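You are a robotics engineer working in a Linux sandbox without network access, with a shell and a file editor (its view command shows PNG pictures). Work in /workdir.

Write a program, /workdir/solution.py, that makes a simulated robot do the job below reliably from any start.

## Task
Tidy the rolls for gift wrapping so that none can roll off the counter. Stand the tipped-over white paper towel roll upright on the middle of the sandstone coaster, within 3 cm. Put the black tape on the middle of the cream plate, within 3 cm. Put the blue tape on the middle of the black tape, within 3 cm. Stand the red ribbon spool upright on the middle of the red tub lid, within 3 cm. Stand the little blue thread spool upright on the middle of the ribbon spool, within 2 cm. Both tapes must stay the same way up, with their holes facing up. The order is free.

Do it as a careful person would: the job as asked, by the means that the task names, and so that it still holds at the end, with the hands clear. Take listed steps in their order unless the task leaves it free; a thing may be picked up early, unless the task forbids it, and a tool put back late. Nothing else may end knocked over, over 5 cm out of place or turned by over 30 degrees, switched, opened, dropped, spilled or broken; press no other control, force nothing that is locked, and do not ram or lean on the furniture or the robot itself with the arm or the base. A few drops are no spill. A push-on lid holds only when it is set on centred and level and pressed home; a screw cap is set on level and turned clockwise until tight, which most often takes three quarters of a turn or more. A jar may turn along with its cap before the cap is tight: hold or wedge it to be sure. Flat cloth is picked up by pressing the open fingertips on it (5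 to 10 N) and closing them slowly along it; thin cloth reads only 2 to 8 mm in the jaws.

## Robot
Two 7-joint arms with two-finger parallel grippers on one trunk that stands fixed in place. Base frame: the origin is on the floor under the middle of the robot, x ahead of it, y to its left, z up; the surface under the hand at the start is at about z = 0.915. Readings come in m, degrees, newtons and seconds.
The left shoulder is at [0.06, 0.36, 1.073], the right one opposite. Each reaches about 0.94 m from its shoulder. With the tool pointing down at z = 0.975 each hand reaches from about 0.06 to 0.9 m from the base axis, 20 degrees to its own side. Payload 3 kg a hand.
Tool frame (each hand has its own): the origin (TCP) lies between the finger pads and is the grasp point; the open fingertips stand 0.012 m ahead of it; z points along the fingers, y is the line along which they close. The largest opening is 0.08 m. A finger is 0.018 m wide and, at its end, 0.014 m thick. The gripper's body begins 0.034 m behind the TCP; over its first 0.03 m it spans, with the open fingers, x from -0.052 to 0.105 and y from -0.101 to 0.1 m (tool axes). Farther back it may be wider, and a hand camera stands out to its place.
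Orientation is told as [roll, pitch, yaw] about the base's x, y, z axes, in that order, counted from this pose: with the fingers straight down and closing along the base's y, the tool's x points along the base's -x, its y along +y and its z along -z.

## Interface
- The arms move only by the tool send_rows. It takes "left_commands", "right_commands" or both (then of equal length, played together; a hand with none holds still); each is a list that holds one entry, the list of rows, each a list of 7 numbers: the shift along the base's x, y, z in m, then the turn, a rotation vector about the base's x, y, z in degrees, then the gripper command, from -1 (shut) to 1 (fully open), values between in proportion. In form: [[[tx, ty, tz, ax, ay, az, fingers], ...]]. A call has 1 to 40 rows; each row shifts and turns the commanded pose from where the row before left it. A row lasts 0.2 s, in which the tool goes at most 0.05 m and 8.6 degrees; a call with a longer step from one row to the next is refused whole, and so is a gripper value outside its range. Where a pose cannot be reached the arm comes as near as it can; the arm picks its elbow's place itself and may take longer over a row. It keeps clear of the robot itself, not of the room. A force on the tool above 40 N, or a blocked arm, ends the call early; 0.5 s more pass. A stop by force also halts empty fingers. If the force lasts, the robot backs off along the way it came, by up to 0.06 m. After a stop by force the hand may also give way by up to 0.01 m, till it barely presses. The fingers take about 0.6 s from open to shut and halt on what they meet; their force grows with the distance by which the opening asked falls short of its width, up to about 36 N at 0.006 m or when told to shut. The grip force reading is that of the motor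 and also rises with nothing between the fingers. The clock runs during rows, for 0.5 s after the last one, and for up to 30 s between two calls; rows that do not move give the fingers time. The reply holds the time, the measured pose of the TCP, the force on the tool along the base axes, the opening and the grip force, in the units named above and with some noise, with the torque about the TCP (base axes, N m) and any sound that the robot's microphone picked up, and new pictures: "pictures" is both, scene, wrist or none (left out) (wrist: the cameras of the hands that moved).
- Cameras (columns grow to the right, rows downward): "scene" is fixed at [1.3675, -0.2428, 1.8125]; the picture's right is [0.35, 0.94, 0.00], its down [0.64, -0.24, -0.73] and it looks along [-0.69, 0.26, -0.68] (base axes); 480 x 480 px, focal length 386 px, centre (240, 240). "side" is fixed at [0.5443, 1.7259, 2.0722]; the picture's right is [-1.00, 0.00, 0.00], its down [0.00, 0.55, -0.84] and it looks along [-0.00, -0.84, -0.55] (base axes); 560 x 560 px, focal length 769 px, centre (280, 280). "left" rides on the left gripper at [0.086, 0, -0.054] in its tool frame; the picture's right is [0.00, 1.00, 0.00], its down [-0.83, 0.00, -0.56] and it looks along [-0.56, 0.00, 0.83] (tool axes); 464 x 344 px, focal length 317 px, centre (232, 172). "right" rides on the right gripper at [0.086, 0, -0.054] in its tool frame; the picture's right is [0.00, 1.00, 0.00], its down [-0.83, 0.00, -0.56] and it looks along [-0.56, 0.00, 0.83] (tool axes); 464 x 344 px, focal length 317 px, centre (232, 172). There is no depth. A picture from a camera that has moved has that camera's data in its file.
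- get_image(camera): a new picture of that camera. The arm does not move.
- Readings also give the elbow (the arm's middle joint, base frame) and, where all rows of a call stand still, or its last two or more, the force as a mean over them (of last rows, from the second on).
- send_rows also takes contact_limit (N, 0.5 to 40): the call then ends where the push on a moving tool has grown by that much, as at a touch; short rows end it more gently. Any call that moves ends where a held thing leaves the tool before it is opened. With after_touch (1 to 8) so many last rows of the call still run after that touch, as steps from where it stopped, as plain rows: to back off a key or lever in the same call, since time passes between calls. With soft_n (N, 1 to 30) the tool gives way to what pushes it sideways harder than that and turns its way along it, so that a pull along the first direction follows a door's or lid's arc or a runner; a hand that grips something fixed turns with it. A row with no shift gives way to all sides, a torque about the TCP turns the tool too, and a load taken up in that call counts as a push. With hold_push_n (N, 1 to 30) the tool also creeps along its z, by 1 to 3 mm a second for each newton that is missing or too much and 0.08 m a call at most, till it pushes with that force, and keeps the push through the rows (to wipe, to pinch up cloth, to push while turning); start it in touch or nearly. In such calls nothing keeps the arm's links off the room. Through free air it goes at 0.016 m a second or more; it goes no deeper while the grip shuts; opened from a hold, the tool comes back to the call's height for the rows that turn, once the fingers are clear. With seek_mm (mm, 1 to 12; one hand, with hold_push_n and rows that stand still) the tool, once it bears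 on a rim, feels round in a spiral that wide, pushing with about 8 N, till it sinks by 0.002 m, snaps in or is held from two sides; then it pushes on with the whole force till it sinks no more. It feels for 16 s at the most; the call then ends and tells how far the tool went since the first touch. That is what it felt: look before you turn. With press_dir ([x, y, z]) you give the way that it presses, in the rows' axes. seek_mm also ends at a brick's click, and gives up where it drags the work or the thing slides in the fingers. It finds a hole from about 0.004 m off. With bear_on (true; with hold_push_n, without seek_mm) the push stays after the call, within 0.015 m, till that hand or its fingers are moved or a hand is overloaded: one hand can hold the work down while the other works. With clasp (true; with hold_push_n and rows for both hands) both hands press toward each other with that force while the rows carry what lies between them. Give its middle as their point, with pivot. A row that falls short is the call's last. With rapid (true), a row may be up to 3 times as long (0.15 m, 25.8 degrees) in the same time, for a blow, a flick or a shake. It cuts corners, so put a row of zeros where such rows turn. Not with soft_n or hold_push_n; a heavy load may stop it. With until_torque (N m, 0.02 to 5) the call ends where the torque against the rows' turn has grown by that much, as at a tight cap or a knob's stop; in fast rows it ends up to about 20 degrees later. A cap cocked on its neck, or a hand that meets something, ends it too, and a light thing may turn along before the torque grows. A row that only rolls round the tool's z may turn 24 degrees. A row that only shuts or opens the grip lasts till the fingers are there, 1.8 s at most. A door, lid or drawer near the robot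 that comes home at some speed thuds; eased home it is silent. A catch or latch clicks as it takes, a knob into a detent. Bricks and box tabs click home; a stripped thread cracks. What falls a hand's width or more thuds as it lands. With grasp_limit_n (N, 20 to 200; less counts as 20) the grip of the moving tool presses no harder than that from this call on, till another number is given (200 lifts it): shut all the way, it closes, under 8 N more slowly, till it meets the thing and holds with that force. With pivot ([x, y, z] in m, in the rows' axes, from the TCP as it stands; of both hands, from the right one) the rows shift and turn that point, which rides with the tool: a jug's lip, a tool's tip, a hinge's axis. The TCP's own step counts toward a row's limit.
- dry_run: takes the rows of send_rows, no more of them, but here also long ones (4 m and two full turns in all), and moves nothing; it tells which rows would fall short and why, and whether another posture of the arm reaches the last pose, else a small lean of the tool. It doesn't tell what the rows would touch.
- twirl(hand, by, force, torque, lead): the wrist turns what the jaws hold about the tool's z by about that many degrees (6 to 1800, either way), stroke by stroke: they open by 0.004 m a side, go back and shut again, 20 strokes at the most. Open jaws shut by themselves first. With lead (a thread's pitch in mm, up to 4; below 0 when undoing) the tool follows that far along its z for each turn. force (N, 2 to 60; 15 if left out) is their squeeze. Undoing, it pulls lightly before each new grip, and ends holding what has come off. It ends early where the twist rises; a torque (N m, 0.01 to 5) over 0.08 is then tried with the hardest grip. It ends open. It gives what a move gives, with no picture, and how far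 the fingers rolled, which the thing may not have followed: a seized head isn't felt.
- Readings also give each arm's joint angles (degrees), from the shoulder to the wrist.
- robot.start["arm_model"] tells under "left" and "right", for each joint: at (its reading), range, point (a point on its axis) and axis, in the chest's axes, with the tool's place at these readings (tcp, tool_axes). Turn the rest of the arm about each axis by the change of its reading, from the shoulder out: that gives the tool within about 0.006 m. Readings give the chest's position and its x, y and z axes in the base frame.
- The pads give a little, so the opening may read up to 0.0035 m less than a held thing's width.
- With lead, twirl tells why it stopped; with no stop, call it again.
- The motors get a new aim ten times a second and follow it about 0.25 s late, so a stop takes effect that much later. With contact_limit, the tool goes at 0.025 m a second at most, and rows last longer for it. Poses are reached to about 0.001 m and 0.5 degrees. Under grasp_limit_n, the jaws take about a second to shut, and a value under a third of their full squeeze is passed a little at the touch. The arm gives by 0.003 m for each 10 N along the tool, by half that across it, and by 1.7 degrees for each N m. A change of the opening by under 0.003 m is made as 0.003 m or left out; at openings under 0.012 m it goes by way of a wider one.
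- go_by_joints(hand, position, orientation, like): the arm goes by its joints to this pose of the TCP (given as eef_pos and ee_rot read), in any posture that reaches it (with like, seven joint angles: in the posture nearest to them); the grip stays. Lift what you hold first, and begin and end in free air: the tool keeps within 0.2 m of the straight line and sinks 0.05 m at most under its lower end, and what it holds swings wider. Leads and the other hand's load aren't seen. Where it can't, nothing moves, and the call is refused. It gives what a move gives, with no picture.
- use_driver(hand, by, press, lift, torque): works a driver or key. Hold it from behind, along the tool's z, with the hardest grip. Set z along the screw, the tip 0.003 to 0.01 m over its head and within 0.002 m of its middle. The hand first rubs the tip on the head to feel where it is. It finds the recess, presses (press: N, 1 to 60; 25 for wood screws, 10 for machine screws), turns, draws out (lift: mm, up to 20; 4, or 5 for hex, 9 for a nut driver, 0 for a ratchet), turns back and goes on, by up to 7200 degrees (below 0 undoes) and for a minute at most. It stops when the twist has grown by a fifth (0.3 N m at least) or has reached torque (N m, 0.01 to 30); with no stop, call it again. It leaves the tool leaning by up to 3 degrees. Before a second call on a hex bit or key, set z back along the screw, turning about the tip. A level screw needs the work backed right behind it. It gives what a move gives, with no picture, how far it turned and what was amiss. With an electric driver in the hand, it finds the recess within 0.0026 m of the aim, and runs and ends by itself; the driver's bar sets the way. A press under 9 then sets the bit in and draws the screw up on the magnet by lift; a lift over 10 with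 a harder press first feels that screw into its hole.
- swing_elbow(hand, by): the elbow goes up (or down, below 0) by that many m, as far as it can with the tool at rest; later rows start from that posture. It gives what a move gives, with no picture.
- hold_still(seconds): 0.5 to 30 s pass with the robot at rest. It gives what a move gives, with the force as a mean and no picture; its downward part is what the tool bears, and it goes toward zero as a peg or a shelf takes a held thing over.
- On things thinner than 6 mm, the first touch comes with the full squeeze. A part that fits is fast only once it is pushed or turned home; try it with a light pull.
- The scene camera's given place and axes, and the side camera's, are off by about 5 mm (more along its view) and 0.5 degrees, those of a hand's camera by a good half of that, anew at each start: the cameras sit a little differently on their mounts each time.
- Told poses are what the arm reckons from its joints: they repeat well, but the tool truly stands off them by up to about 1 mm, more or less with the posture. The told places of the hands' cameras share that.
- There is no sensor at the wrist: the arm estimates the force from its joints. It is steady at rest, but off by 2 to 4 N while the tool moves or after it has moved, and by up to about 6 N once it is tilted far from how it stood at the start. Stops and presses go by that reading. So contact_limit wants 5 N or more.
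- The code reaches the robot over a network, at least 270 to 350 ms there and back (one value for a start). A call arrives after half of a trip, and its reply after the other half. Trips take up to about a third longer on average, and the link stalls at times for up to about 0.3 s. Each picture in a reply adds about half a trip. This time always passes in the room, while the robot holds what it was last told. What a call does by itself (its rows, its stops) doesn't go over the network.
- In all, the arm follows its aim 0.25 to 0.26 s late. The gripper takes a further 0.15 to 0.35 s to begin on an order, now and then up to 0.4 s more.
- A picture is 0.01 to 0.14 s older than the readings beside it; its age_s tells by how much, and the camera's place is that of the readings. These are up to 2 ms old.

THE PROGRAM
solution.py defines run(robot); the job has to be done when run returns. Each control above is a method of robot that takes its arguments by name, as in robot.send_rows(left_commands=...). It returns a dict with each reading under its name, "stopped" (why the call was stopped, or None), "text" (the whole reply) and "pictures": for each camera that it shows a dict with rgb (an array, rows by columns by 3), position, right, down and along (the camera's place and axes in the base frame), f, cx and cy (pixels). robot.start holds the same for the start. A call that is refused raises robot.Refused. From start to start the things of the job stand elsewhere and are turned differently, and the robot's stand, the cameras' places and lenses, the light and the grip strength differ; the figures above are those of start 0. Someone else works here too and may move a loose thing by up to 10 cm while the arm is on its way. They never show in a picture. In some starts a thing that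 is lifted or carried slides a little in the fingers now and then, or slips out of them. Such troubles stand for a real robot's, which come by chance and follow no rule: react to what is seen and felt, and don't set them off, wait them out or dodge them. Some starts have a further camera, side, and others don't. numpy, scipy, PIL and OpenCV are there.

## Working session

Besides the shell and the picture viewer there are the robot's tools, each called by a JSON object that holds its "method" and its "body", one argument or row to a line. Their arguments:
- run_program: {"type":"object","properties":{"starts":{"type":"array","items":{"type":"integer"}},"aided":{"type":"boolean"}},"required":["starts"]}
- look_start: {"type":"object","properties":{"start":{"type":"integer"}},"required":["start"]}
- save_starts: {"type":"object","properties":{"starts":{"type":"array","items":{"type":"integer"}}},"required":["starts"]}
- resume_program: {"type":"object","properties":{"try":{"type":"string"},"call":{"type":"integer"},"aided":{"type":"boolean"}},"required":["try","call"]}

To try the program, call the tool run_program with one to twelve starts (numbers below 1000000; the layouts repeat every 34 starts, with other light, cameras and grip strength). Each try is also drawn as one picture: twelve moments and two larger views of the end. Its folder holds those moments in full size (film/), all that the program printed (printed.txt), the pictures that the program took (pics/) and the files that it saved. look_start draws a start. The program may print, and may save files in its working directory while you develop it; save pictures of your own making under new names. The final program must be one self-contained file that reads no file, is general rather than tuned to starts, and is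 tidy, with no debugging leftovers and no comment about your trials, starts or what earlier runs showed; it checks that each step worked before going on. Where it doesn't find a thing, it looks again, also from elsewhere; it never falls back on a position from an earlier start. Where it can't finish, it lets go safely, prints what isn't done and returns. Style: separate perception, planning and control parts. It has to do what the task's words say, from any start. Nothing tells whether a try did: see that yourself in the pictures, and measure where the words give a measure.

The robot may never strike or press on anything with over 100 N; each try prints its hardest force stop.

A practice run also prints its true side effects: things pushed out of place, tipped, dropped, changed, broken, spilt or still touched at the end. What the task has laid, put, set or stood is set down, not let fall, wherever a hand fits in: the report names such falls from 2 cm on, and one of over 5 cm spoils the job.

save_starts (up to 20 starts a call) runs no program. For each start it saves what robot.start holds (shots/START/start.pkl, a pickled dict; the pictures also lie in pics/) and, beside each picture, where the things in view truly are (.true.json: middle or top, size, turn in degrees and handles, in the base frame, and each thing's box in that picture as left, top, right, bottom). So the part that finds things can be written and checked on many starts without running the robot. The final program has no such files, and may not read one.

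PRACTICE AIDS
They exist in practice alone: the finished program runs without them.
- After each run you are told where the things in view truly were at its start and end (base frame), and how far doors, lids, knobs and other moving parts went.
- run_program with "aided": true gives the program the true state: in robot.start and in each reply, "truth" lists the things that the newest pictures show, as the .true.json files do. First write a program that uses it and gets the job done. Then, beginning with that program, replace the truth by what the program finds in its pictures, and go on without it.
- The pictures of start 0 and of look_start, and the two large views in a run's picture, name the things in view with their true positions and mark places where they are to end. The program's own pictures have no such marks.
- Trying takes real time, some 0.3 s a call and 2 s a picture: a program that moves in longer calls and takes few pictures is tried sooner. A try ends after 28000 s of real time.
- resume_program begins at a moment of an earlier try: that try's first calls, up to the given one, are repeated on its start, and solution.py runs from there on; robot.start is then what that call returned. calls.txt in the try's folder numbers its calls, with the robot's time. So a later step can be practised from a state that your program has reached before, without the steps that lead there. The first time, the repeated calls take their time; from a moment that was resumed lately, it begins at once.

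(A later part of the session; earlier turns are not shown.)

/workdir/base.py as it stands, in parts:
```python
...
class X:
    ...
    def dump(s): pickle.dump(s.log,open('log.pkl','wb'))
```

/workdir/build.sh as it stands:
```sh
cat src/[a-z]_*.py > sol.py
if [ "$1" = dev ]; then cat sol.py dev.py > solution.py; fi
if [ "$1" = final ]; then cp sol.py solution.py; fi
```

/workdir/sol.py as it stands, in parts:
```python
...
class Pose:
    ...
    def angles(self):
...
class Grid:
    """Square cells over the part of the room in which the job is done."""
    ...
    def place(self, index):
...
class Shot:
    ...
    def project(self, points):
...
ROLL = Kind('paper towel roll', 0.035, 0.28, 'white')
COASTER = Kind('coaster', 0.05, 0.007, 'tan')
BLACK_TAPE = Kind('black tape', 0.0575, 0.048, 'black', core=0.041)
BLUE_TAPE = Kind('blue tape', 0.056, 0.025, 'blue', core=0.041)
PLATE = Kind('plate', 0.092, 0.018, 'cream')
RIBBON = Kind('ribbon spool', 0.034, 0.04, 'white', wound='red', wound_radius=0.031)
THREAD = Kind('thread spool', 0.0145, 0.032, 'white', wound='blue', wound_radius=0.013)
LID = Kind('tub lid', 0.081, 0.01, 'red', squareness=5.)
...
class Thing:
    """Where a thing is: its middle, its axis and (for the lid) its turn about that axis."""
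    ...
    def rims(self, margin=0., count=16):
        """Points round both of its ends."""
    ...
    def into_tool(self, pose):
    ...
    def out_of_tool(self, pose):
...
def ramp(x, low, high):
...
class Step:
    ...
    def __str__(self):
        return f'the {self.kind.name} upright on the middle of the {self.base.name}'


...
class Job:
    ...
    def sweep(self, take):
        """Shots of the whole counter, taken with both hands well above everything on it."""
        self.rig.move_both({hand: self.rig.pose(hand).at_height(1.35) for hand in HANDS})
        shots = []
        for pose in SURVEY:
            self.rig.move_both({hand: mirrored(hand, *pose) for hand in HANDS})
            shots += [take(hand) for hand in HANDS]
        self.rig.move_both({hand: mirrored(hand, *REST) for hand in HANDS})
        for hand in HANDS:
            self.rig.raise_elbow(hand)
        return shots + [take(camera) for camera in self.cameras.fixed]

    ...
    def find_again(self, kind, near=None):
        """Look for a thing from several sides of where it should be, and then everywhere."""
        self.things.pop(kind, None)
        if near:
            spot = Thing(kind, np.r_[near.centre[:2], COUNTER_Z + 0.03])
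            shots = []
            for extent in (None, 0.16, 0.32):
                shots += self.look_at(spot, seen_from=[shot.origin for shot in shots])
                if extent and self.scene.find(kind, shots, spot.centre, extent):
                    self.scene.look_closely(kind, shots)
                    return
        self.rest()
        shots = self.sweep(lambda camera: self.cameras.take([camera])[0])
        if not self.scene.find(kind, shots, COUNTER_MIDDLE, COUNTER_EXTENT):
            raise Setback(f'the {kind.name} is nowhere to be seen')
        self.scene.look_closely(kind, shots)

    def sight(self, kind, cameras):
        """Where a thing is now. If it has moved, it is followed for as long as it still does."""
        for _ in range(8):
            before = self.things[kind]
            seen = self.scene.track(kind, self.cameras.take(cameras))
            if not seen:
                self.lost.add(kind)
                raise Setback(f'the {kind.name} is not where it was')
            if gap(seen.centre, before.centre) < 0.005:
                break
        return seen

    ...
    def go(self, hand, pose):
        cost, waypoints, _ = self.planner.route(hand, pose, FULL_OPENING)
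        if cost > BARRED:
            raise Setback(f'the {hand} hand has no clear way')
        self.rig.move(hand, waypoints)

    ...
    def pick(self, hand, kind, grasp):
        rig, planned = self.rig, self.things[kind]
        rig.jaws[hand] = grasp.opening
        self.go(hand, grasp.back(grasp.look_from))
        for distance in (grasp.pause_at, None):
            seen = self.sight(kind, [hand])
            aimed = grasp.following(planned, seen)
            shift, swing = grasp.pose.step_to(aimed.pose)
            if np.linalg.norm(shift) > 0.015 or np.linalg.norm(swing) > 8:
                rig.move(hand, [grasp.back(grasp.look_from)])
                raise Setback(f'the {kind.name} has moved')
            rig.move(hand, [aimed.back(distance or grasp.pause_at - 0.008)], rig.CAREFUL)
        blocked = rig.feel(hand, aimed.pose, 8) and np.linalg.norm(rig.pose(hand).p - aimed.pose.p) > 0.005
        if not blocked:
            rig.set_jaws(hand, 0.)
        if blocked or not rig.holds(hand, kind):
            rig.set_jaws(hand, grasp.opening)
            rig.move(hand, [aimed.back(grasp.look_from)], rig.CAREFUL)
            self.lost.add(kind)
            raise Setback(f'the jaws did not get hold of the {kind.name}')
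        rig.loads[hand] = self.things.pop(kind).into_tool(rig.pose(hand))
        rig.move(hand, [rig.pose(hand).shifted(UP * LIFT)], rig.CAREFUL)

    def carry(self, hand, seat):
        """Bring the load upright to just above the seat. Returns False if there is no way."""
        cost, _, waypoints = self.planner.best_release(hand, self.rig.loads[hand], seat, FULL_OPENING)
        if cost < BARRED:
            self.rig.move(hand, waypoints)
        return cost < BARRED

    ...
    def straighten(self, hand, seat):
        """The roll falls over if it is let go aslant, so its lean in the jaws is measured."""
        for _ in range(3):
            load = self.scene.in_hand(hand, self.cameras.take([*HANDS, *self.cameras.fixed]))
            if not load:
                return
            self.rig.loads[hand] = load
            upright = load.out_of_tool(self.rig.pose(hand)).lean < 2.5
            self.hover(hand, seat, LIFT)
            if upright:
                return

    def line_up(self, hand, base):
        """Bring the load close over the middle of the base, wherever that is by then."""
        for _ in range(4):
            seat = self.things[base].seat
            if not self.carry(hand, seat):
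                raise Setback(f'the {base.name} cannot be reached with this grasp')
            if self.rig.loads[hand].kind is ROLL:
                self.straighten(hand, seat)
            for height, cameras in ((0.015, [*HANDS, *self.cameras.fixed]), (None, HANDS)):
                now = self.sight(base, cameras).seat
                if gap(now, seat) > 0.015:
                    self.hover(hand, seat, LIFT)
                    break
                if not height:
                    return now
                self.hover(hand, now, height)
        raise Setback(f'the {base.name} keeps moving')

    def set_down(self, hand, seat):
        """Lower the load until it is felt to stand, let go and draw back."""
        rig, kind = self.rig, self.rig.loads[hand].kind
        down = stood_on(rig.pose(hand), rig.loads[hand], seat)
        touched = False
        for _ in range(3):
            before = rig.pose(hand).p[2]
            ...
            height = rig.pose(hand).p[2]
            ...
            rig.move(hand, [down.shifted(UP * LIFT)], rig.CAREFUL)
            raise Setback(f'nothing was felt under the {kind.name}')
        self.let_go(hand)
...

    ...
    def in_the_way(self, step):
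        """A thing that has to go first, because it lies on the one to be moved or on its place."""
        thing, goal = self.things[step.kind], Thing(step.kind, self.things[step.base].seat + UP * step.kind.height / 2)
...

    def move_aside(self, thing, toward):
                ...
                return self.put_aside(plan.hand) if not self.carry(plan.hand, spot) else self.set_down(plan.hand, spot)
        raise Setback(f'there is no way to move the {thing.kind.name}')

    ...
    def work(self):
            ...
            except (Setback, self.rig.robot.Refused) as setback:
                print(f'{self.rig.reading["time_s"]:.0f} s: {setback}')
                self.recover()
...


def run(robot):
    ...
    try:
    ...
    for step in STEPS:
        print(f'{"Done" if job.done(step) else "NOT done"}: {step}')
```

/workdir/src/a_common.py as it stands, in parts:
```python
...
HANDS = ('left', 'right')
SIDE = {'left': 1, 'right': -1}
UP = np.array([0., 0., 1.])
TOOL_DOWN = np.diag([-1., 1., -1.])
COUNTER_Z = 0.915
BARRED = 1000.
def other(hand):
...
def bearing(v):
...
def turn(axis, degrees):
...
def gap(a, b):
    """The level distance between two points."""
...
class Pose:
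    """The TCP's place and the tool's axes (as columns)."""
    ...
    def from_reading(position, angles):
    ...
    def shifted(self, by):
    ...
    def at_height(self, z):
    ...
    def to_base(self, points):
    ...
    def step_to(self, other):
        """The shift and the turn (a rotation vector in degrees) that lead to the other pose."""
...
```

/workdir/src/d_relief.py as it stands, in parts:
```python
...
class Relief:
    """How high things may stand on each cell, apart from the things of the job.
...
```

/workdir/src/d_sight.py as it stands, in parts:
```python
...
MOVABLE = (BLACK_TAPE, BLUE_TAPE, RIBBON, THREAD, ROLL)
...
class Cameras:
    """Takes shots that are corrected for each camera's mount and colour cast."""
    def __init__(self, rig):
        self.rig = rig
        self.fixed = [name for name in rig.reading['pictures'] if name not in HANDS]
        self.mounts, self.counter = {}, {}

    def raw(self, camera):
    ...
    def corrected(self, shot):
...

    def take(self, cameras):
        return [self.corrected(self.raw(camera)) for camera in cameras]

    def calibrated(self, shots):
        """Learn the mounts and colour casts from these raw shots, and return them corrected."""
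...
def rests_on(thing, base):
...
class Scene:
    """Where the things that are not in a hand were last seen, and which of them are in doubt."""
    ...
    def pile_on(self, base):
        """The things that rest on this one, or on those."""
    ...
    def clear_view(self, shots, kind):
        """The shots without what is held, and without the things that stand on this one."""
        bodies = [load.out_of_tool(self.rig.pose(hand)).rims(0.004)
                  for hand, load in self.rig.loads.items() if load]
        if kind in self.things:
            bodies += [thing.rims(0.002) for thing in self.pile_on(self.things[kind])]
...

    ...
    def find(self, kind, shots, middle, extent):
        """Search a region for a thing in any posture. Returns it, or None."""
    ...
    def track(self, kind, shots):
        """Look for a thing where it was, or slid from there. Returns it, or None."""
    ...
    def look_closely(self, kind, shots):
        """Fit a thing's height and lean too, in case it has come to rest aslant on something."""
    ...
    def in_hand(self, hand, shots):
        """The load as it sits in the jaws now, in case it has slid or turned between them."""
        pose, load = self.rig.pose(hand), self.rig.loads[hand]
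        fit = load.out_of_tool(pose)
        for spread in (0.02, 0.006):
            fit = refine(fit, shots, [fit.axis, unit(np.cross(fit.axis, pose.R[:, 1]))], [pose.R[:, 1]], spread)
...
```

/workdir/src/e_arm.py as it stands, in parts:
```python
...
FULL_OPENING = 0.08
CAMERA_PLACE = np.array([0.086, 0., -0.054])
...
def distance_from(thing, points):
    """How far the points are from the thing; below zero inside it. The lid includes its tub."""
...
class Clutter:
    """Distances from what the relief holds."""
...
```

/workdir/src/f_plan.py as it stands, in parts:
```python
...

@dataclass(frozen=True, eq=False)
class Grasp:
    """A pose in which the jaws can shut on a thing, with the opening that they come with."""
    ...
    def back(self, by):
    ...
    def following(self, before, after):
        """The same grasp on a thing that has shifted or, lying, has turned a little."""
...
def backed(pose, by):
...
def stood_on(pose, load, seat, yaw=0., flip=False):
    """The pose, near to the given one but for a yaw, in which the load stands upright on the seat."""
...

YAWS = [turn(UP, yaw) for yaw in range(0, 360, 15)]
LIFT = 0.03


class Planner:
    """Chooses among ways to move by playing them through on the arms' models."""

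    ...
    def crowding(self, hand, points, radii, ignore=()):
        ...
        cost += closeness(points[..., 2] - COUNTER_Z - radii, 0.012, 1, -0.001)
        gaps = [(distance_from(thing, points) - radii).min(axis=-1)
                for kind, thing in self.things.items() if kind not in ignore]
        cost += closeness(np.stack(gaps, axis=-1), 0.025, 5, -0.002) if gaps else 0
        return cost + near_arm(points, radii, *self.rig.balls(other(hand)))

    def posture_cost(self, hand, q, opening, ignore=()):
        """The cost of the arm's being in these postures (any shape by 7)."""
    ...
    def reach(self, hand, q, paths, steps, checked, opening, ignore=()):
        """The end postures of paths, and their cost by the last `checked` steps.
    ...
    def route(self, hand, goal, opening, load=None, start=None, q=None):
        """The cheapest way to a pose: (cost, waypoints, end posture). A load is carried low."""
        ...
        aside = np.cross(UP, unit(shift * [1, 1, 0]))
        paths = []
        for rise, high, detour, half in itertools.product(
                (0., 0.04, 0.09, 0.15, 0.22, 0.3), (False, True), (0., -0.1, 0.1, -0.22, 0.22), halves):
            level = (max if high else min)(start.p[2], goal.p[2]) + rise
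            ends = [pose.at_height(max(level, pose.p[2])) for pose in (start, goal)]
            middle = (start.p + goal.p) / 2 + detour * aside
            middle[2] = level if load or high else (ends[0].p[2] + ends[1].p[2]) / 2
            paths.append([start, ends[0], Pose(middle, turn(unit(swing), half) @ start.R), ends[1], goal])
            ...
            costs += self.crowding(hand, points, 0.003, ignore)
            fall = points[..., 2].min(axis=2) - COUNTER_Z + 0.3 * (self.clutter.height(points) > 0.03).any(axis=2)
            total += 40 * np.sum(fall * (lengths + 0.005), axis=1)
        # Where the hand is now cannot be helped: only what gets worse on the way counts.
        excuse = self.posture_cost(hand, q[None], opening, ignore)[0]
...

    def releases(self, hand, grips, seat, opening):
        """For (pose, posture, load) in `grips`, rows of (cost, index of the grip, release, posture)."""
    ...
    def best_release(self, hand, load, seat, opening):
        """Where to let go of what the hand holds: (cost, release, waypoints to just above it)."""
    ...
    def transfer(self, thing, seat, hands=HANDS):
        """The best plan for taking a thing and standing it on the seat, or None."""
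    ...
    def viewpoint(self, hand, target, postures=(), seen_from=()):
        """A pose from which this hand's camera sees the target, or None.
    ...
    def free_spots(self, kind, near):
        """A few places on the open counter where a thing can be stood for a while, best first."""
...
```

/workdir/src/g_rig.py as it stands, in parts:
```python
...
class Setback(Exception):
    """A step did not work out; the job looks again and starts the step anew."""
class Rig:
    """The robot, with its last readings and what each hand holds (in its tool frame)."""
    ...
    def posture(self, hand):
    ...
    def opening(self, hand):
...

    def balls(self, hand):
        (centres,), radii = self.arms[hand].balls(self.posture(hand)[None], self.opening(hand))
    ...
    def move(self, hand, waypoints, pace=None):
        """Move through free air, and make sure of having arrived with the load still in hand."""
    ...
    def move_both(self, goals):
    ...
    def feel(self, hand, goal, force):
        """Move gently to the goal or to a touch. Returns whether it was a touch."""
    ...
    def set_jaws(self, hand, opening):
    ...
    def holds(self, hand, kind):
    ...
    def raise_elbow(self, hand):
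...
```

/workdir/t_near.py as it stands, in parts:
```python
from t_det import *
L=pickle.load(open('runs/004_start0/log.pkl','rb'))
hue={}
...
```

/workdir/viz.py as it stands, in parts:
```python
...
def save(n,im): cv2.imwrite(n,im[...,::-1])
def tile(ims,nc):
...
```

```bash
cd /workdir && cat > src/h_job.py <<'EOF'


# ======================================================================================
# The job
# ======================================================================================

@dataclass(frozen=True)
class Step:
    kind: Kind
    base: Kind
    tolerance: float

    def __str__(self):
        return f'the {self.kind.name} upright on the middle of the {self.base.name}'


PILES = ((Step(BLACK_TAPE, PLATE, 0.03), Step(BLUE_TAPE, BLACK_TAPE, 0.03)),
         (Step(RIBBON, LID, 0.03), Step(THREAD, RIBBON, 0.02)),
         (Step(ROLL, COASTER, 0.03),))
STEPS = sum(PILES, ())
ATTEMPTS = 8

# Poses (x, y, z, pitch, yaw) of the left hand; the right hand takes their mirror images.
SURVEY = ((0.44, 0.21, 1.40, 20, -10), (0.43, 0.58, 1.40, 20, 0), (0.58, 0.64, 1.36, 15, -65),
          (0.77, 0.58, 1.34, 38, -145), (0.79, 0.28, 1.35, 38, -172), (0.60, 0.42, 1.36, 10, -110),
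          (0.56, 0.22, 1.36, 5, -30))
REST = (0.40, 0.52, 1.36, 10, 0)
COUNTER_MIDDLE, COUNTER_EXTENT = np.array([0.62, 0., COUNTER_Z]), (0.42, 0.8)


def mirrored(hand, x, y, z, pitch, yaw):
    return Pose.from_reading([x, SIDE[hand] * y, z], [0, pitch, SIDE[hand] * yaw])


class Job:
    def __init__(self, robot):
        self.rig = Rig(robot)
        self.cameras, self.scene = Cameras(self.rig), Scene(self.rig)
        self.things, self.lost = self.scene.things, self.scene.lost
        self.planner = None

    # ---- Looking -----------------------------------------------------------------------

    def sweep(self, take):
        """Shots of the whole counter, taken with both hands well above everything on it."""
        self.rig.move_both({hand: self.rig.pose(hand).at_height(1.35) for hand in HANDS})
        shots = []
        for pose in SURVEY:
            self.rig.move_both({hand: mirrored(hand, *pose) for hand in HANDS})
            shots += [take(hand) for hand in HANDS]
        self.rig.move_both({hand: mirrored(hand, *REST) for hand in HANDS})
        for hand in HANDS:
            self.rig.raise_elbow(hand)
        return shots + [take(camera) for camera in self.cameras.fixed]

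    def survey(self):
        shots = self.cameras.calibrated(self.sweep(self.cameras.raw))
        from_hands = [shot for shot in shots if shot.camera in HANDS]
        for kind in (PLATE, COASTER, LID) + MOVABLE:
            self.scene.find(kind, from_hands, COUNTER_MIDDLE, COUNTER_EXTENT)
        self.planner = Planner(self.rig, Clutter(Relief(shots, self.things.values())), self.things)

    def turn_to(self, target, hands=HANDS, seen_from=()):
        """Point the camera of the nearer of these hands at the target. Returns that hand, in a list."""
        for hand in sorted(hands, key=lambda hand: -SIDE[hand] * target.centre[1]):
            pose = self.planner.viewpoint(hand, target, seen_from=seen_from)
            if pose:
                self.go(hand, pose)
                return [hand]
        return []

    def find_again(self, kind):
        """Look for a thing from several sides of where it should be, and then everywhere."""
        shots, found = [], None
        if kind in self.things:
            spot = self.things[kind]
            for extent in (None, 0.16, 0.32):
                shots += self.cameras.take(self.turn_to(spot, seen_from=[shot.origin for shot in shots]))
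                if extent and (found := self.scene.find(kind, shots, spot.centre, extent)):
                    break
        if not found:
            self.rest()
            shots += self.sweep(self.cameras.take_one)
            if not self.scene.find(kind, shots, COUNTER_MIDDLE, COUNTER_EXTENT):
                raise Setback(f'the {kind.name} is nowhere to be seen')
        self.scene.look_closely(kind, shots)

    def sight(self, kind, cameras):
        """Where a thing is now, or None. If it has moved, it is followed for as long as it still does."""
        misses = 0
        for _ in range(8):
            before = self.things[kind]
            seen = self.scene.track(kind, self.cameras.take(cameras))
            misses += not seen
            if misses > 1 or seen and gap(seen.centre, before.centre) < 0.006:
                break
        return seen

    def still_at(self, base, seat, watcher):
        """Whether the base under a load is where it was. If it is hidden, the free hand looks again."""
        seen = self.sight(base, self.cameras.names)
        if not seen:
            self.turn_to(self.things[base], [watcher], [self.rig.pose(watcher).to_base(CAMERA_PLACE)])
            seen = self.sight(base, self.cameras.names)
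        if not seen:
            raise Setback(f'the {base.name} is not where it was')
        return gap(seen.seat, seat) < 0.012

    # ---- Moving ------------------------------------------------------------------------

    def go(self, hand, pose):
        cost, waypoints, _ = self.planner.route(hand, pose, FULL_OPENING)
        if cost > BARRED:
            raise Setback(f'the {hand} hand has no clear way')
        self.rig.move(hand, waypoints)

    def rest(self):
        for hand in HANDS:
            pose = mirrored(hand, *REST)
            if np.linalg.norm(self.rig.pose(hand).p - pose.p) > 0.02:
                self.rig.move(hand, self.planner.route(hand, pose, FULL_OPENING)[1])
                self.rig.raise_elbow(hand)

    def pick(self, hand, kind, grasp):
        rig, planned = self.rig, self.things[kind]
        rig.jaws[hand] = grasp.opening
        self.go(hand, grasp.back(grasp.look_from))
        for distance in (grasp.pause_at, grasp.pause_at - 0.008):
            seen = self.sight(kind, [hand])
            aimed = grasp.following(planned, seen or planned)
            shift, swing = grasp.pose.step_to(aimed.pose)
            if not seen or np.linalg.norm(shift) > 0.015 or np.linalg.norm(swing) > 8:
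                rig.move(hand, [grasp.back(grasp.look_from)])
                raise Setback(f'the {kind.name} is not where it was')
            rig.move(hand, [aimed.back(distance)], rig.CAREFUL)
        blocked = rig.feel(hand, aimed.pose, 8) and np.linalg.norm(rig.pose(hand).p - aimed.pose.p) > 0.005
        if not blocked:
            rig.set_jaws(hand, 0.)
        if blocked or not rig.holds(hand, kind):
            self.lost.add(kind)
            rig.set_jaws(hand, grasp.opening)
            rig.move(hand, [aimed.back(grasp.look_from)], rig.CAREFUL)
            raise Setback(f'the jaws did not get hold of the {kind.name}')
        rig.loads[hand] = self.things.pop(kind).into_tool(rig.pose(hand))
        rig.move(hand, [rig.pose(hand).shifted(UP * LIFT)], rig.CAREFUL)

    def carry(self, hand, seat):
        """Bring the load upright to just above the seat. Returns False if there is no way."""
        cost, _, waypoints = self.planner.best_release(hand, self.rig.loads[hand], seat, FULL_OPENING)
        if cost > BARRED:
            return False
        self.rig.move(hand, waypoints)
        if self.rig.loads[hand].kind is ROLL:
            self.straighten(hand, seat)
        return True

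    def hover(self, hand, seat, height):
        pose = stood_on(self.rig.pose(hand), self.rig.loads[hand], seat)
        self.rig.move(hand, [pose.shifted(UP * height)], self.rig.CAREFUL)

    def straighten(self, hand, seat):
        """The roll falls over if it is let go aslant, so its lean in the jaws is measured."""
        for _ in range(3):
            load = self.scene.in_hand(hand, self.cameras.take(self.cameras.names))
            if not load:
                return
            self.rig.loads[hand] = load
            upright = load.out_of_tool(self.rig.pose(hand)).lean < 2.5
            self.hover(hand, seat, LIFT)
            if upright:
                return

    def line_up(self, hand, base):
        """Bring the load close over the middle of the base, wherever that is by then."""
        for _ in range(4):
            seat = self.things[base].seat
            if not self.carry(hand, seat):
                raise Setback(f'the {base.name} cannot be reached with this grasp')
            if self.still_at(base, seat, other(hand)):
                self.hover(hand, seat, 0.6 * LIFT)
                if self.still_at(base, seat, other(hand)):
                    return seat
                self.hover(hand, seat, LIFT)
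        raise Setback(f'the {base.name} keeps moving')

    def set_down(self, hand, seat):
        """Lower the load until it is felt to stand, let go and draw back."""
        rig, kind = self.rig, self.rig.loads[hand].kind
        down = stood_on(rig.pose(hand), rig.loads[hand], seat)
        touched = False
        for _ in range(3):
            before = rig.pose(hand).p[2]
            touched = rig.feel(hand, down.shifted(-UP * 0.016), 6)
            height = rig.pose(hand).p[2]
            if not touched or height < down.p[2] + 0.003 or before - height < 0.003:
                break
        if not touched:
            rig.move(hand, [down.shifted(UP * LIFT)], rig.CAREFUL)
            raise Setback(f'nothing was felt under the {kind.name}')
        self.let_go(hand, Thing(kind, seat + UP * kind.height / 2))

    def let_go(self, hand, thing):
        """Open the jaws on the thing, which is then in doubt until it is seen, and draw back."""
        rig, kind = self.rig, thing.kind
        rig.loads[hand], self.things[kind] = None, thing
        self.lost.add(kind)
        rig.set_jaws(hand, 0.05 if kind.core else min(FULL_OPENING, 2 * kind.radius + 0.03))
        rig.move(hand, [backed(rig.pose(hand), 0.06)], rig.CAREFUL)
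        rig.move(hand, [self.planner.retreat(hand, 0.06)], rig.LADEN)

    def put_aside(self, hand):
        """Stand the load on the open counter."""
        held = self.rig.held(hand)
        for spot in self.planner.free_spots(held.kind, held.centre):
            if self.carry(hand, spot):
                return self.set_down(hand, spot)
        raise Setback(f'there is no room for the {held.kind.name}')

    def lower_anywhere(self, hand):
        """Lower the load where it is until it is felt to rest on something."""
        held = self.rig.held(hand)
        drop = held.centre[2] - held.half_height - COUNTER_Z + 0.02
        self.rig.feel(hand, self.rig.pose(hand).shifted(-UP * drop), 6)
        self.let_go(hand, self.rig.held(hand))

    def free_hands(self):
        """Leave no hand holding anything, nor shut after its load has slipped out."""
        for hand, way in itertools.product(HANDS, (self.put_aside, self.lower_anywhere, None)):
            held = self.rig.held(hand)
            if held and way and self.rig.holds(hand, held.kind):
                self.guarded(way, hand)
            elif held:
                fallen = replace(held, centre=np.r_[held.centre[:2], self.planner.floor_under(held) + held.half_height])
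                self.guarded(self.let_go, hand, fallen)

    # ---- Deciding ----------------------------------------------------------------------

    def guarded(self, action, *arguments):
        """Run an action. Returns whether it went through without a setback."""
        try:
            action(*arguments)
        except (Setback, self.rig.robot.Refused) as setback:
            print(f'{self.rig.reading["time_s"]:.0f} s: {setback}')
            return False
        return True

    def done(self, step):
        thing, base = self.things.get(step.kind), self.things.get(step.base)
        return bool(thing and base and not self.lost & {step.kind, step.base} and thing.lean < 10
                    and rests_on(thing, base) and gap(thing.centre, base.centre) < 0.7 * step.tolerance)

    def in_the_way(self, step):
        """A thing that has to go first, because it lies on the one to be moved or on its place."""
        seat = self.things[step.base].seat
        goal = Thing(step.kind, seat + UP * step.kind.height / 2)
        blocking = self.scene.pile_on(self.things[step.kind]) + [
            thing for kind, thing in self.things.items() if kind in MOVABLE and kind not in (step.kind, step.base)
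            and thing.centre[2] > seat[2] and distance_from(goal, np.r_[thing.rims(), [thing.centre]]).min() < 0]
        return max(blocking, key=lambda thing: thing.centre[2], default=None)

    def move_aside(self, thing, toward):
        for spot in self.planner.free_spots(thing.kind, toward):
            plan = self.planner.transfer(thing, spot)
            if plan:
                self.pick(plan.hand, thing.kind, plan.grasp)
                if not self.carry(plan.hand, spot):
                    break
                return self.set_down(plan.hand, spot)
        raise Setback(f'there is no way to move the {thing.kind.name}')

    def attempt(self, step):
        for kind in (step.base, step.kind):
            if kind in self.lost:
                self.find_again(kind)
        if self.done(step):
            return
        thing, base = self.things[step.kind], self.things[step.base]
        self.rest()
        blocker = self.in_the_way(step)
        if blocker:
            return self.move_aside(blocker, blocker.centre)
        plan = self.planner.transfer(thing, base.seat)
        if not plan:
            return self.move_aside(thing, (thing.centre + base.centre) / 2)
        hand, watcher = plan.hand, other(plan.hand)
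        view = self.planner.viewpoint(watcher, base, plan.postures)
        if view:
            self.go(watcher, view)
        self.pick(hand, step.kind, plan.grasp)
        self.set_down(hand, self.line_up(hand, step.base))
        self.scene.find(step.kind, self.cameras.take(HANDS), self.things[step.kind].centre, 0.05)

    def inspect(self):
        """Look at each finished pile once more, from the top down."""
        self.rest()
        for pile in PILES:
            steps = [step for step in pile if self.done(step)]
            if not steps:
                continue
            top = self.things[steps[-1].kind]
            shots = self.cameras.take(self.turn_to(top) + self.cameras.fixed)
            for step in steps:
                self.scene.track(step.base, shots)
            self.scene.find(top.kind, shots, top.centre, 0.05)
        self.rest()

    def next_step(self, tries):
        """The first step that is not done, unless it or the one that it builds on was given up."""
        for pile in PILES:
            step = next((step for step in pile if not self.done(step)), None)
            if step and tries[step] < ATTEMPTS:
                return step
        return None

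    def work(self):
        self.survey()
        tries, inspected = dict.fromkeys(STEPS, 0), False
        while (step := self.next_step(tries)) or not inspected:
            inspected = step is None
            if step:
                tries[step] += 1
                self.guarded(self.attempt, step)
            else:
                self.guarded(self.inspect)
            self.free_hands()
        self.guarded(self.rest)


def run(robot):
    job = Job(robot)
    job.guarded(job.work)
    for step in STEPS:
        print(f'{"Done" if job.done(step) else "NOT done"}: {step}')
EOF
python - <<'EOF'
def sub(f,a,b):
    s=open(f).read(); assert s.count(a)==1,(f,a,s.count(a)); open(f,'w').write(s.replace(a,b))
f='/workdir/src/d_sight.py'
sub(f,'''        self.fixed = [name for name in rig.reading['pictures'] if name not in HANDS]
''','''        self.fixed = [name for name in rig.reading['pictures'] if name not in HANDS]
        self.names = [*HANDS, *self.fixed]
''')
sub(f,'''    def take(self, cameras):
        return [self.corrected(self.raw(camera)) for camera in cameras]
''','''    def take_one(self, camera):
        return self.corrected(self.raw(camera))

    def take(self, cameras):
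        return [self.take_one(camera) for camera in cameras]
''')
sub(f,'''        bodies = [load.out_of_tool(self.rig.pose(hand)).rims(0.004)
                  for hand, load in self.rig.loads.items() if load]
''','''        bodies = [held.rims(0.004) for held in map(self.rig.held, HANDS) if held]
''')
sub(f,'''        pose, load = self.rig.pose(hand), self.rig.loads[hand]
        fit = load.out_of_tool(pose)
''','''        pose, fit = self.rig.pose(hand), self.rig.held(hand)
''')
f='/workdir/src/g_rig.py'
sub(f,'''    def balls(self, hand):''','''    def held(self, hand):
        """What this hand holds, in the base frame, or None."""
        return self.loads[hand] and self.loads[hand].out_of_tool(self.pose(hand))

    def balls(self, hand):''')
f='/workdir/src/f_plan.py'
sub(f,'''YAWS = [turn(UP, yaw) for yaw in range(0, 360, 15)]
LIFT = 0.03


''','')
sub(f,'''@dataclass(frozen=True, eq=False)
class Grasp:''','''YAWS = [turn(UP, yaw) for yaw in range(0, 360, 15)]
LIFT = 0.03


@dataclass(frozen=True, eq=False)
class Grasp:''')
sub(f,'''        gaps = [(distance_from(thing, points) - radii).min(axis=-1)
                for kind, thing in self.things.items() if kind not in ignore]
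''','''        gaps = [(distance_from(thing, points) - radii).min(axis=-1)
                for thing in [*self.things.values(), self.rig.held(other(hand))]
                if thing and thing.kind not in ignore]
''')
sub(f,'''    def posture_cost(self''','''    def danger_below(self, points, goal):
        """How bad it would be if a load slipped here: over clutter, other things or the edge."""
        danger = (self.clutter.height(points) > 0.03) + 2 * ramp(self.clutter.relief.front - points[..., 0], -0.02, 0.02)
        for thing in self.things.values():
            if gap(thing.centre, goal) > thing.kind.radius:
                danger += distance_from(thing, points * [1, 1, 0] + UP * thing.centre[2]) < 0.01
        return danger

    def floor_under(self, thing):
        """The height of the highest seat under the thing's middle."""
        return max([COUNTER_Z] + [base.seat[2] for base in self.things.values()
                                  if base.kind is not thing.kind and gap(base.centre, thing.centre) < base.kind.radius])

    def posture_cost(self''')
sub(f,'''        paths = []
        for rise, high, detour, half in itertools.product(
                (0., 0.04, 0.09, 0.15, 0.22, 0.3), (False, True), (0., -0.1, 0.1, -0.22, 0.22), halves):
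            level = (max if high else min)(start.p[2], goal.p[2]) + rise
            ends = [pose.at_height(max(level, pose.p[2])) for pose in (start, goal)]
            middle = (start.p + goal.p) / 2 + detour * aside
''','''        late = max(0.5, 1 - 0.2 / (gap(start.p, goal.p) + 1e-6))
        parts = (0.5, late) if load and shift[2] > 0.03 and late > 0.55 else (0.5,)
        paths = []
        for rise, high, detour, half, part in itertools.product(
                (0., 0.04, 0.09, 0.15, 0.22, 0.3), (False, True), (0., -0.1, 0.1, -0.22, 0.22), halves, parts):
            level = (max if high else min)(start.p[2], goal.p[2]) + rise
            ends = [pose.at_height(max(level, pose.p[2])) for pose in (start, goal)]
            middle = start.p + part * shift + detour * aside
''')
sub(f,'''            fall = points[..., 2].min(axis=2) - COUNTER_Z + 0.3 * (self.clutter.height(points) > 0.03).any(axis=2)
            total += 40 * np.sum(fall * (lengths + 0.005), axis=1)
''','''            danger = self.danger_below(points, goal.to_base(load.centre))
            fall = points[..., 2].min(axis=2) - COUNTER_Z + 0.15 * (danger.max(axis=2) + danger.mean(axis=2))
            total += 40 * np.sum(fall * (lengths + 0.005), axis=1)
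''')
sub(f,'''    def releases(self''','''    def retreat(self, hand, by):
        """Where an empty hand can draw back to by about this much, along the tool or upward."""
        pose = self.rig.pose(hand)
        goals = [backed(pose, by), backed(pose, by / 2).shifted(UP * by), pose.shifted(UP * by)]
        _, costs = self.reach(hand, self.rig.posture(hand), [[pose, goal] for goal in goals], (2,), 2,
                              self.rig.opening(hand))
        return goals[np.argmin(costs + [0, 2, 4])]

    def releases(self''')
EOF
cat > dev.py <<'EOF'


# ---- development logging ----
import pickle as _pk, time as _time, traceback as _tb, resource as _rs, warnings as _w
_w.filterwarnings('ignore',message='Gimbal')
_F=open('log.txt','w',buffering=1)
_TN={ROLL:'paper towel roll',COASTER:'sandstone coaster',BLACK_TAPE:'duct tape',BLUE_TAPE:'masking tape',PLATE:'side plate',RIBBON:'ribbon spool',THREAD:'thread spool',LID:'food tub lid'}
_TRUE={}; _NOW=[0.,0]
np.set_printoptions(precision=1,suppress=True,linewidth=220)
def _say(*a): print('%6.1f'%_NOW[0],*a,file=_F)
def _dump(*x):
    with open('log.pkl','ab') as f: _pk.dump(x,f)
def _ang(p): return Rotation.from_matrix(p.R @ TOOL_DOWN).as_euler('xyz', degrees=True)
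def _v(x,k=1000): return '('+' '.join('%.0f'%(k*y) for y in x)+')'
class _Robot:
    def __init__(s,r): s._r=r; s.start=r.start; s.Refused=r.Refused; s.n=0; s.note('start',{},r.start)
    def note(s,name,k,r):
        _NOW[:]=r.get('time_s',_NOW[0]),s.n
        tr=r.get('truth'); tr=tr['things'] if isinstance(tr,dict) else tr
        for t in tr or []: _TRUE[t['name']]=t
        q=dict(r); q.pop('text',None)
        q['pictures']={c:dict(p,rgb=cv2.imencode('.jpg',p['rgb'][...,::-1],[1,92])[1]) for c,p in r.get('pictures',{}).items()}
        _dump(s.n,name,k,q)
    def __getattr__(s,name):
        def call(**k):
            s.n+=1
            try: r=getattr(s._r,name)(**k)
            except s.Refused as e: _say('  #%d REFUSED'%s.n,name,e); raise
            s.note(name,k,r)
            if name!='get_image':
                hs=[h for h in HANDS if h+'_commands' in k] or [k.get('hand') or 'left']
                h=hs[0]
                _say('  #%d'%s.n,name[:4],''.join(x[0] for x in hs),len(k.get(h+'_commands',[[]])[0]),_v(r[h+'_eef_pos']),_v(r[h+'_ee_rot'],1),'q',_v(r[h+'_joint angles'],1),'F',_v(r[h+'_force'],1),'w %.1f/%.0f'%(r[h+'_grip_width']*1000,r[h+'_grasp_force']),(r['stopped'] or '')[:70],*[l for l in r.get('text','').split('\n') if 'sound' in l.lower()])
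            return r
        return call
def _d(x):
    if isinstance(x,Kind): return x.name
    if isinstance(x,Step): return x.kind.name
    if isinstance(x,Thing):
        t=_TRUE.get(_TN[x.kind]); e=' err%s t%s'%(_v(x.centre-t['centre']),t.get('tilt')) if t else ''
        return '<%s %s l%.0f b%.0f q%.2f w%.2f%s>'%(x.kind.name,_v(x.centre),x.lean,bearing(x.axis),x.quality,x.weight,e)
    if isinstance(x,Plan): return '<plan %.0f %s g%s%s r%s%s q%s>'%(x.cost,x.hand,_v(x.grasp.pose.p),_v(_ang(x.grasp.pose),1),_v(x.release.p),_v(_ang(x.release),1),_v(np.degrees(x.postures[1]),1))
    if isinstance(x,Pose): return '<%s%s>'%(_v(x.p),_v(_ang(x),1))
    if isinstance(x,Shot): return x.camera[:2]+str(x.n)
    if isinstance(x,(list,tuple)): return '['+' '.join(_d(y) for y in x[:4])+']'
    if isinstance(x,np.ndarray): return _v(np.degrees(x),1) if x.shape==(7,) else _v(x)
    if isinstance(x,float): return '%.2f'%x
    return str(x)[:30] if isinstance(x,(str,bool,int,type(None))) else ''
def _plain(x):
    if isinstance(x,Kind): return ('K',x.name)
    if isinstance(x,Thing): return ('T',x.kind.name,x.centre,x.axis,x.spin,x.quality,x.weight)
    if isinstance(x,Shot): return ('S',x.n)
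    if isinstance(x,Pose): return ('P',x.p,x.R)
    if isinstance(x,(list,tuple)): return [_plain(y) for y in x]
    return x
_JOB=[]
def _wrap(cls,name,pre=False):
    f=getattr(cls,name)
    def g(self,*a,**k):
        if pre: _say(name,*map(_d,a))
        else:
            j=_JOB[0]; _dump(_NOW[1],'state',name,dict(args=_plain(a),kw={q:_plain(v) for q,v in k.items()},things=_plain(list(j.things.values())),loads={h:_plain(l) for h,l in j.rig.loads.items()}))
        t=_time.process_time()
        try: r=f(self,*a,**k)
        except Setback as e:
            if not hasattr(e,'said'): _say('SETBACK in',name,e); e.said=1
            raise
        if not pre:
            shown=r.out_of_tool(self.rig.pose(a[0])) if name=='in_hand' and r else r
            if name=='best_release': shown=r[:2]; a=a[:1]
            _say(' ',name,*[_d(x) if not isinstance(x,Thing) else x.kind.name for x in a[:2]],'->',_d(shown),'%.1fs'%(_time.process_time()-t))
        return r
    setattr(cls,name,g)
for _n in ('attempt','pick','line_up','set_down','put_aside','lower_anywhere','let_go','find_again','inspect','move_aside','straighten'): _wrap(Job,_n,True)
for _n in ('find','track','in_hand','look_closely'): _wrap(Scene,_n)
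for _n in ('transfer','best_release','viewpoint'): _wrap(Planner,_n)
def _patch():
    raw,init,survey=Cameras.raw,Job.__init__,Job.survey
    def r(self,c):
        s=raw(self,c); s.n=_NOW[1]; return s
    def i(self,robot): init(self,robot); _JOB[:]=[self]
    def sv(self):
        survey(self); R=self.planner.clutter.relief
        _dump(_NOW[1],'setup','',dict(mounts=self.cameras.mounts,counter=self.cameras.counter,relief={k:v for k,v in vars(R).items() if k!='grid'}))
    Cameras.raw,Job.__init__,Job.survey=r,i,sv
_patch()
_run=run
def run(robot):
    try: _run(_Robot(robot))
    except Exception: _say(_tb.format_exc()); raise
    finally: _say('end; MB',_rs.getrusage(0).ru_maxrss//1024,'cpu',_time.process_time())
EOF
sh build.sh dev && python -c "import sol" && cat t_plan.py
```

```text
from t_det import *
np.set_printoptions(precision=0,suppress=True,linewidth=200)
class Fake:
    def __init__(s,st):
        s.arms={h:Arm(st['arm_model'][h],np.array(st['chest position']),np.array(st['chest axes'])) for h in HANDS}
        s.q={h:np.radians(st[h+'_joint angles']) for h in HANDS}
        for h in HANDS: s.park(h)
    def park(s,h): s.go(h,[Pose.from_reading([0.42,0.5*SIDE[h],1.36],[0,10,0])])
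    def go(s,h,way):
        q,m=s.arms[h].follow(s.q[h][None],*along_paths([[s.pose(h)]+way],[20]*len(way))); s.q[h]=q[0,-1]; return q[0],m[0]
    def pose(s,h): p,R,_,_=s.arms[h].forward(s.q[h][None]); return Pose(p[0],R[0])
    def posture(s,h): return s.q[h]
    def opening(s,h): return 0.06
    def balls(s,h): c,r=s.arms[h].balls(s.q[h][None],0.08); return c[0],r
def true_things(s):
    T=truth(s); th={k:Thing(k,np.array(T[n]['centre'])) for k,n in TN.items()}
    th[ROLL]=replace(th[ROLL],axis=heading(-14)); return th
ORDER=((BLACK_TAPE,PLATE),(BLUE_TAPE,BLACK_TAPE),(RIBBON,LID),(THREAD,RIBBON),(ROLL,COASTER))
if __name__=='__main__':
  R=pickle.load(open('/tmp/cal.pkl','rb'))
  for s in map(int,sys.argv[1:]):
    S=R[s];colourise(S);th=true_things(s)
    cl=Clutter(Relief(S,th.values())); rig=Fake(load(s)); P=Planner(rig,cl,th)
    for k,b in ORDER:
        t=time.time(); seat=th[b].seat; p=P.transfer(th[k],seat)
        if p is None: print(s,k.name,'NONE',th[k].centre*100,seat*100)
        else:
            g=p.grasp; h=p.hand
            c1,way,_=P.route(h,g.back(g.look_from),g.opening); rig.go(h,way+[g.pose]); q1=np.degrees(rig.q[h]); ld=th[k].into_tool(g.pose); rig.go(h,[g.pose.shifted(UP*LIFT)])
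            c2,rel,way=P.best_release(h,ld,seat,g.opening); rig.go(h,way+[rel]); q2=np.degrees(rig.q[h])
            print(s,k.name[:5],h[0],'%.0f %.0f %.0f %.1fs'%(p.cost,c1,c2,time.time()-t),g.pose.angles(),ld.centre*1000,q1,'->',rel.angles(),q2,[round(w.p[2]*100) for w in way])
            rig.go(h,[backed(rel,0.1)]); c,way,_=P.route(h,Pose.from_reading([0.42,0.5*SIDE[h],1.36],[0,10,0]),0.08); rig.go(h,way)
        th[k]=Thing(k,seat+UP*k.height/2)
```

```bash
cd /workdir && cat > rp.py <<'EOF'
"""Offline helpers on logged runs: rebuild the program's state at a logged perception or planning call."""
import pickle,glob,numpy as np,cv2,sys,warnings
from viz import save,tile
import sol as S
from sol import *
np.set_printoptions(precision=3,suppress=True,linewidth=200)
warnings.filterwarnings('ignore',message='Gimbal')
KINDS={k.name:k for k in (ROLL,COASTER,BLACK_TAPE,BLUE_TAPE,PLATE,RIBBON,THREAD,LID)}
TN={ROLL:'paper towel roll',COASTER:'sandstone coaster',BLACK_TAPE:'duct tape',BLUE_TAPE:'masking tape',PLATE:'side plate',RIBBON:'ribbon spool',THREAD:'thread spool',LID:'food tub lid'}
def ang(p): return Rotation.from_matrix(p.R @ TOOL_DOWN).as_euler('xyz', degrees=True)
class Run:
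    class Refused(Exception): pass
    def __init__(s,run,st):
        s.d=f'runs/{run}_start{st}'; s.L=[]
        with open(s.d+'/log.pkl','rb') as f:
            while True:
                try: s.L.append(pickle.load(f))
                except EOFError: break
        s.calls={e[0]:e for e in s.L if e[1] not in('state','setup')}
        s.states=[e for e in s.L if e[1]=='state']
        s.start=s.reply(0); s.job=Job(s); j=s.job
        su=[e[3] for e in s.L if e[1]=='setup']
        if su:
            su=su[0]; j.cameras.mounts,j.cameras.counter=su['mounts'],su['counter']
            R=Relief.__new__(Relief); vars(R).update(su['relief']); R.grid=Grid(0.01); s.relief=R
    def planner(s):
        if not s.job.planner: s.job.planner=Planner(s.job.rig,Clutter(s.relief),s.job.things)
        return s.job.planner
    def reply(s,n):
        r=dict(s.calls[n][3]); P={}
        for c,p in r.get('pictures',{}).items():
            fs=glob.glob(f'{s.d}/pics/{n:03d}_{c}.png')
            im=cv2.imread(fs[0]) if fs else cv2.imdecode(p['rgb'],1)
            P[c]=dict(p,rgb=np.ascontiguousarray(im[...,::-1]))
        r['pictures']=P; return r
    def at(s,n):
        while n not in s.calls or s.calls[n][1]=='get_image': n-=1
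        s.job.rig.reading=s.calls[n][3]
    def truth(s,n):
        T={}
        for k in range(n+1):
            tr=s.calls[k][3].get('truth') if k in s.calls else None
            tr=tr['things'] if isinstance(tr,dict) else tr
            for t in tr or []: T[t['name']]=t
        return T
    def get_image(s,camera): return s.reply(s._n)
    def shot(s,n,raw=False):
        s.at(n); s._n=n; c=s.calls[n][2]['camera']
        sh=s.job.cameras.raw(c) if raw else s.job.cameras.take_one(c); sh.n=n; return sh
    def un(s,x):
        if isinstance(x,list): return [s.un(y) for y in x]
        if isinstance(x,tuple) and x and isinstance(x[0],str):
            if x[0]=='K': return KINDS[x[1]]
            if x[0]=='T': return Thing(KINDS[x[1]],*x[2:])
            if x[0]=='S': return s.shot(x[1])
            if x[0]=='P': return Pose(*x[1:])
        return x
    def load(s,e):
        n,_,name,st=e; j=s.job
        args=s.un(st['args']); kw={k:s.un(v) for k,v in st['kw'].items()}; s.at(n)
        j.things.clear(); j.things.update({t.kind:t for t in s.un(st['things'])})
        j.rig.loads={h:s.un(l) for h,l in st['loads'].items()}
        return args,kw
    def state(s,n,name,k=0):
        return s.load([e for e in s.states if e[0]==n and e[2]==name][k])
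def overlay(sh,things=(),mask=True):
    im=sh.rgb.copy()
    if mask: im[sh.usable==0]=im[sh.usable==0]//4*3+np.uint8([60,0,0])
    for t,col in zip(things,[(0,255,0),(255,0,255),(0,255,255),(255,255,0)]*3):
        if t:
          for p in sh.project(t.rims(count=24)): cv2.circle(im,tuple(np.clip(p,-999,999).astype(int).tolist()),1,col,-1)
    return im
EOF
python - <<'EOF'
import re
s=open('/workdir/t_plan.py').read()
s=s.replace("    def opening(s,h)","    def held(s,h): return None\n    def opening(s,h)").replace("g.pose.angles()","ang(g.pose)").replace("rel.angles()","ang(rel)").replace("class Fake","from rp import ang\nnp.set_printoptions(precision=0)\nclass Fake")
open('/workdir/t_plan.py','w').write(s)
EOF
ls /tmp/cal.pkl && time python t_plan.py 1 2 3 4 2>&1 | cut -c1-220
```

```text
/tmp/cal.pkl
1 black r 15 2 12 2.5s [  0.   0. -70.] [ -0. -48.   5.] [ -5. -28.  30. 165.  21.  42.  77.] -> [ 0. -0. 35.] [ 20.  18.  48. 121. -18.  48.  43.] [101, 101, 101, 98]
1 blue tape NONE [58. 26. 93.] [32. 12. 97.]
1 ribbon spool NONE [37. 31. 94.] [ 71.  58. 102.]
1 thread spool NONE [47. 35. 93.] [ 71.  58. 106.]
1 paper r 16 1 13 3.0s [ -0.  -6. -14.] [-19.  -0.   8.] [-8. 28.  8. 98. -7. 48. 17.] -> [  0.  84. 166.] [  11.    9.    7.  123. -133.   46.  -34.] [114, 114, 114, 111]
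2 black r 10 1 8 1.6s [ 0.  0. 30.] [-0. 48.  5.] [ 18. -18.  -2. 159.  -1.  39. -13.] -> [-0. -0. 30.] [ 31.  10.  14. 126.  -3.  45.  16.] [98, 98, 98, 98]
2 blue tape NONE [60. 37. 93.] [43.  6. 97.]
2 ribbon spool NONE [42. 28. 94.] [ 85.  44. 102.]
2 thread spool NONE [34. 54. 93.] [ 85.  44. 106.]
2 paper r 16 1 13 3.1s [ -0.  -6. -14.] [-19.  -0.   8.] [  7.  39. -16.  82.  11.  55.   4.] -> [  0.  84. 151.] [  40.   -3.  -17.  139. -116.   61.  -39.] [114, 114, 114, 111]
3 black r 10 1 8 1.8s [ 0.  0. 30.] [ -0. -48.   5.] [  8.  -4.  -0. 144.  -0.  40. -22.] -> [-0. -0. 90.] [ 29.  14.  19. 119.  -6.  47. -38.] [98, 98, 98, 98]
3 blue  r 19 5 11 1.7s [  0.  20. 150.] [ -2. -46.   5.] [ 40.  63.  21.  44. -40.  74. -90.] -> [-0. 20. 75.] [ 34.  24.  20.  97. -15.  79. -16.] [100, 100, 102, 102]
3 ribbon spool NONE [59. 52. 94.] [ 90.  52. 102.]
3 thread spool NONE [50. 46. 93.] [ 90.  52. 106.]
3 paper r 24 2 15 4.4s [  0.  12. 166.] [57.  0. 18.] [  -1.   48.   -3.   66.    0.   54. -169.] -> [ -0. -78.  31.] [ -15.    6.   24.  119.  131.   29. -143.] [108, 108, 115, 115]
4 black r 10 1 8 1.6s [ 0.  0. 50.] [-0. 48.  5.] [ 19. -15.  -2. 156.  -1.  39. -32.] -> [-0. -0. 65.] [ 32.   1.  12. 137.  -0.  42. -21.] [98, 98, 98, 98]
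4 blue  r 13 3 9 1.5s [  0.   0. 110.] [ -0. -46.   5.] [ 43.  50.  17.  64. -14.  67. -50.] -> [-0. -0. 65.] [ 37.  -8.  18. 140.   3.  47. -13.] [102, 102, 102, 102]
4 ribbon spool NONE [37. 25. 94.] [ 77.  36. 102.]
4 thread spool NONE [37. 53. 93.] [ 77.  36. 106.]
4 paper r 19 1 16 2.5s [ -0.  -6. -14.] [1. 0. 6.] [ -1.  47. -18.  68.  14.  61.  -5.] -> [   0.   84. -134.] [-11. -22. -23. 161.  91.  71.  39.] [109, 109, 109, 109]
real	0m29.409s
user	0m28.038s
sys	0m0.377s
```

```bash
cd /workdir && cat > t1.py <<'EOF'
from rp import *
from truth import load
for s in (1,2):
  st=load(s)
  for h in HANDS:
    m=st['arm_model'][h]; P,A=np.array(m['point']),np.array(m['axis'])
    print(h,m['at'],(P[4]-P[3])@A[4], np.cross(P[6]-P[5],A[6])@A[5],np.cross(P[3]-P[2],P[2]-P[1])@A[3], m['range'])
r=Run('006',1); ims=[]
for n in (282,283,40,41):
    ims.append(overlay(r.shot(n,True)))
save('/tmp/a.png',tile(ims,2))
EOF
python t1.py
```

```text
left [5.66, -15.0, 4.38, 113.63, 1.17, 81.3, 9.69] -0.38399626000000003 -0.08801584648400004 -0.026083156950000002 [[-164.0, 164.0], [-99.0, 99.0], [-164.0, 164.0], [6.0, 174.0], [-164.0, 164.0], [-33.0, 179.0], [-209.0, 119.0]]
right [12.93, 9.41, 4.8, 83.29, -0.73, 87.33, 17.65] 0.38405409000000007 0.08799484898899998 -0.026069303484 [[-164.0, 164.0], [-99.0, 99.0], [-164.0, 164.0], [6.0, 174.0], [-164.0, 164.0], [-33.0, 179.0], [-209.0, 119.0]]
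left [-0.13, -17.41, -1.17, 111.85, -0.34, 85.58, -1.21] -0.38407762 -0.08795525066199998 -0.026069677080999998 [[-164.0, 164.0], [-99.0, 99.0], [-164.0, 164.0], [6.0, 174.0], [-164.0, 164.0], [-33.0, 179.0], [-209.0, 119.0]]
right [18.34, 8.21, 4.71, 88.88, -0.67, 82.93, 23.08] 0.3840083 0.08793796159999998 -0.026068482091999995 [[-164.0, 164.0], [-99.0, 99.0], [-164.0, 164.0], [6.0, 174.0], [-164.0, 164.0], [-33.0, 179.0], [-209.0, 119.0]]
```

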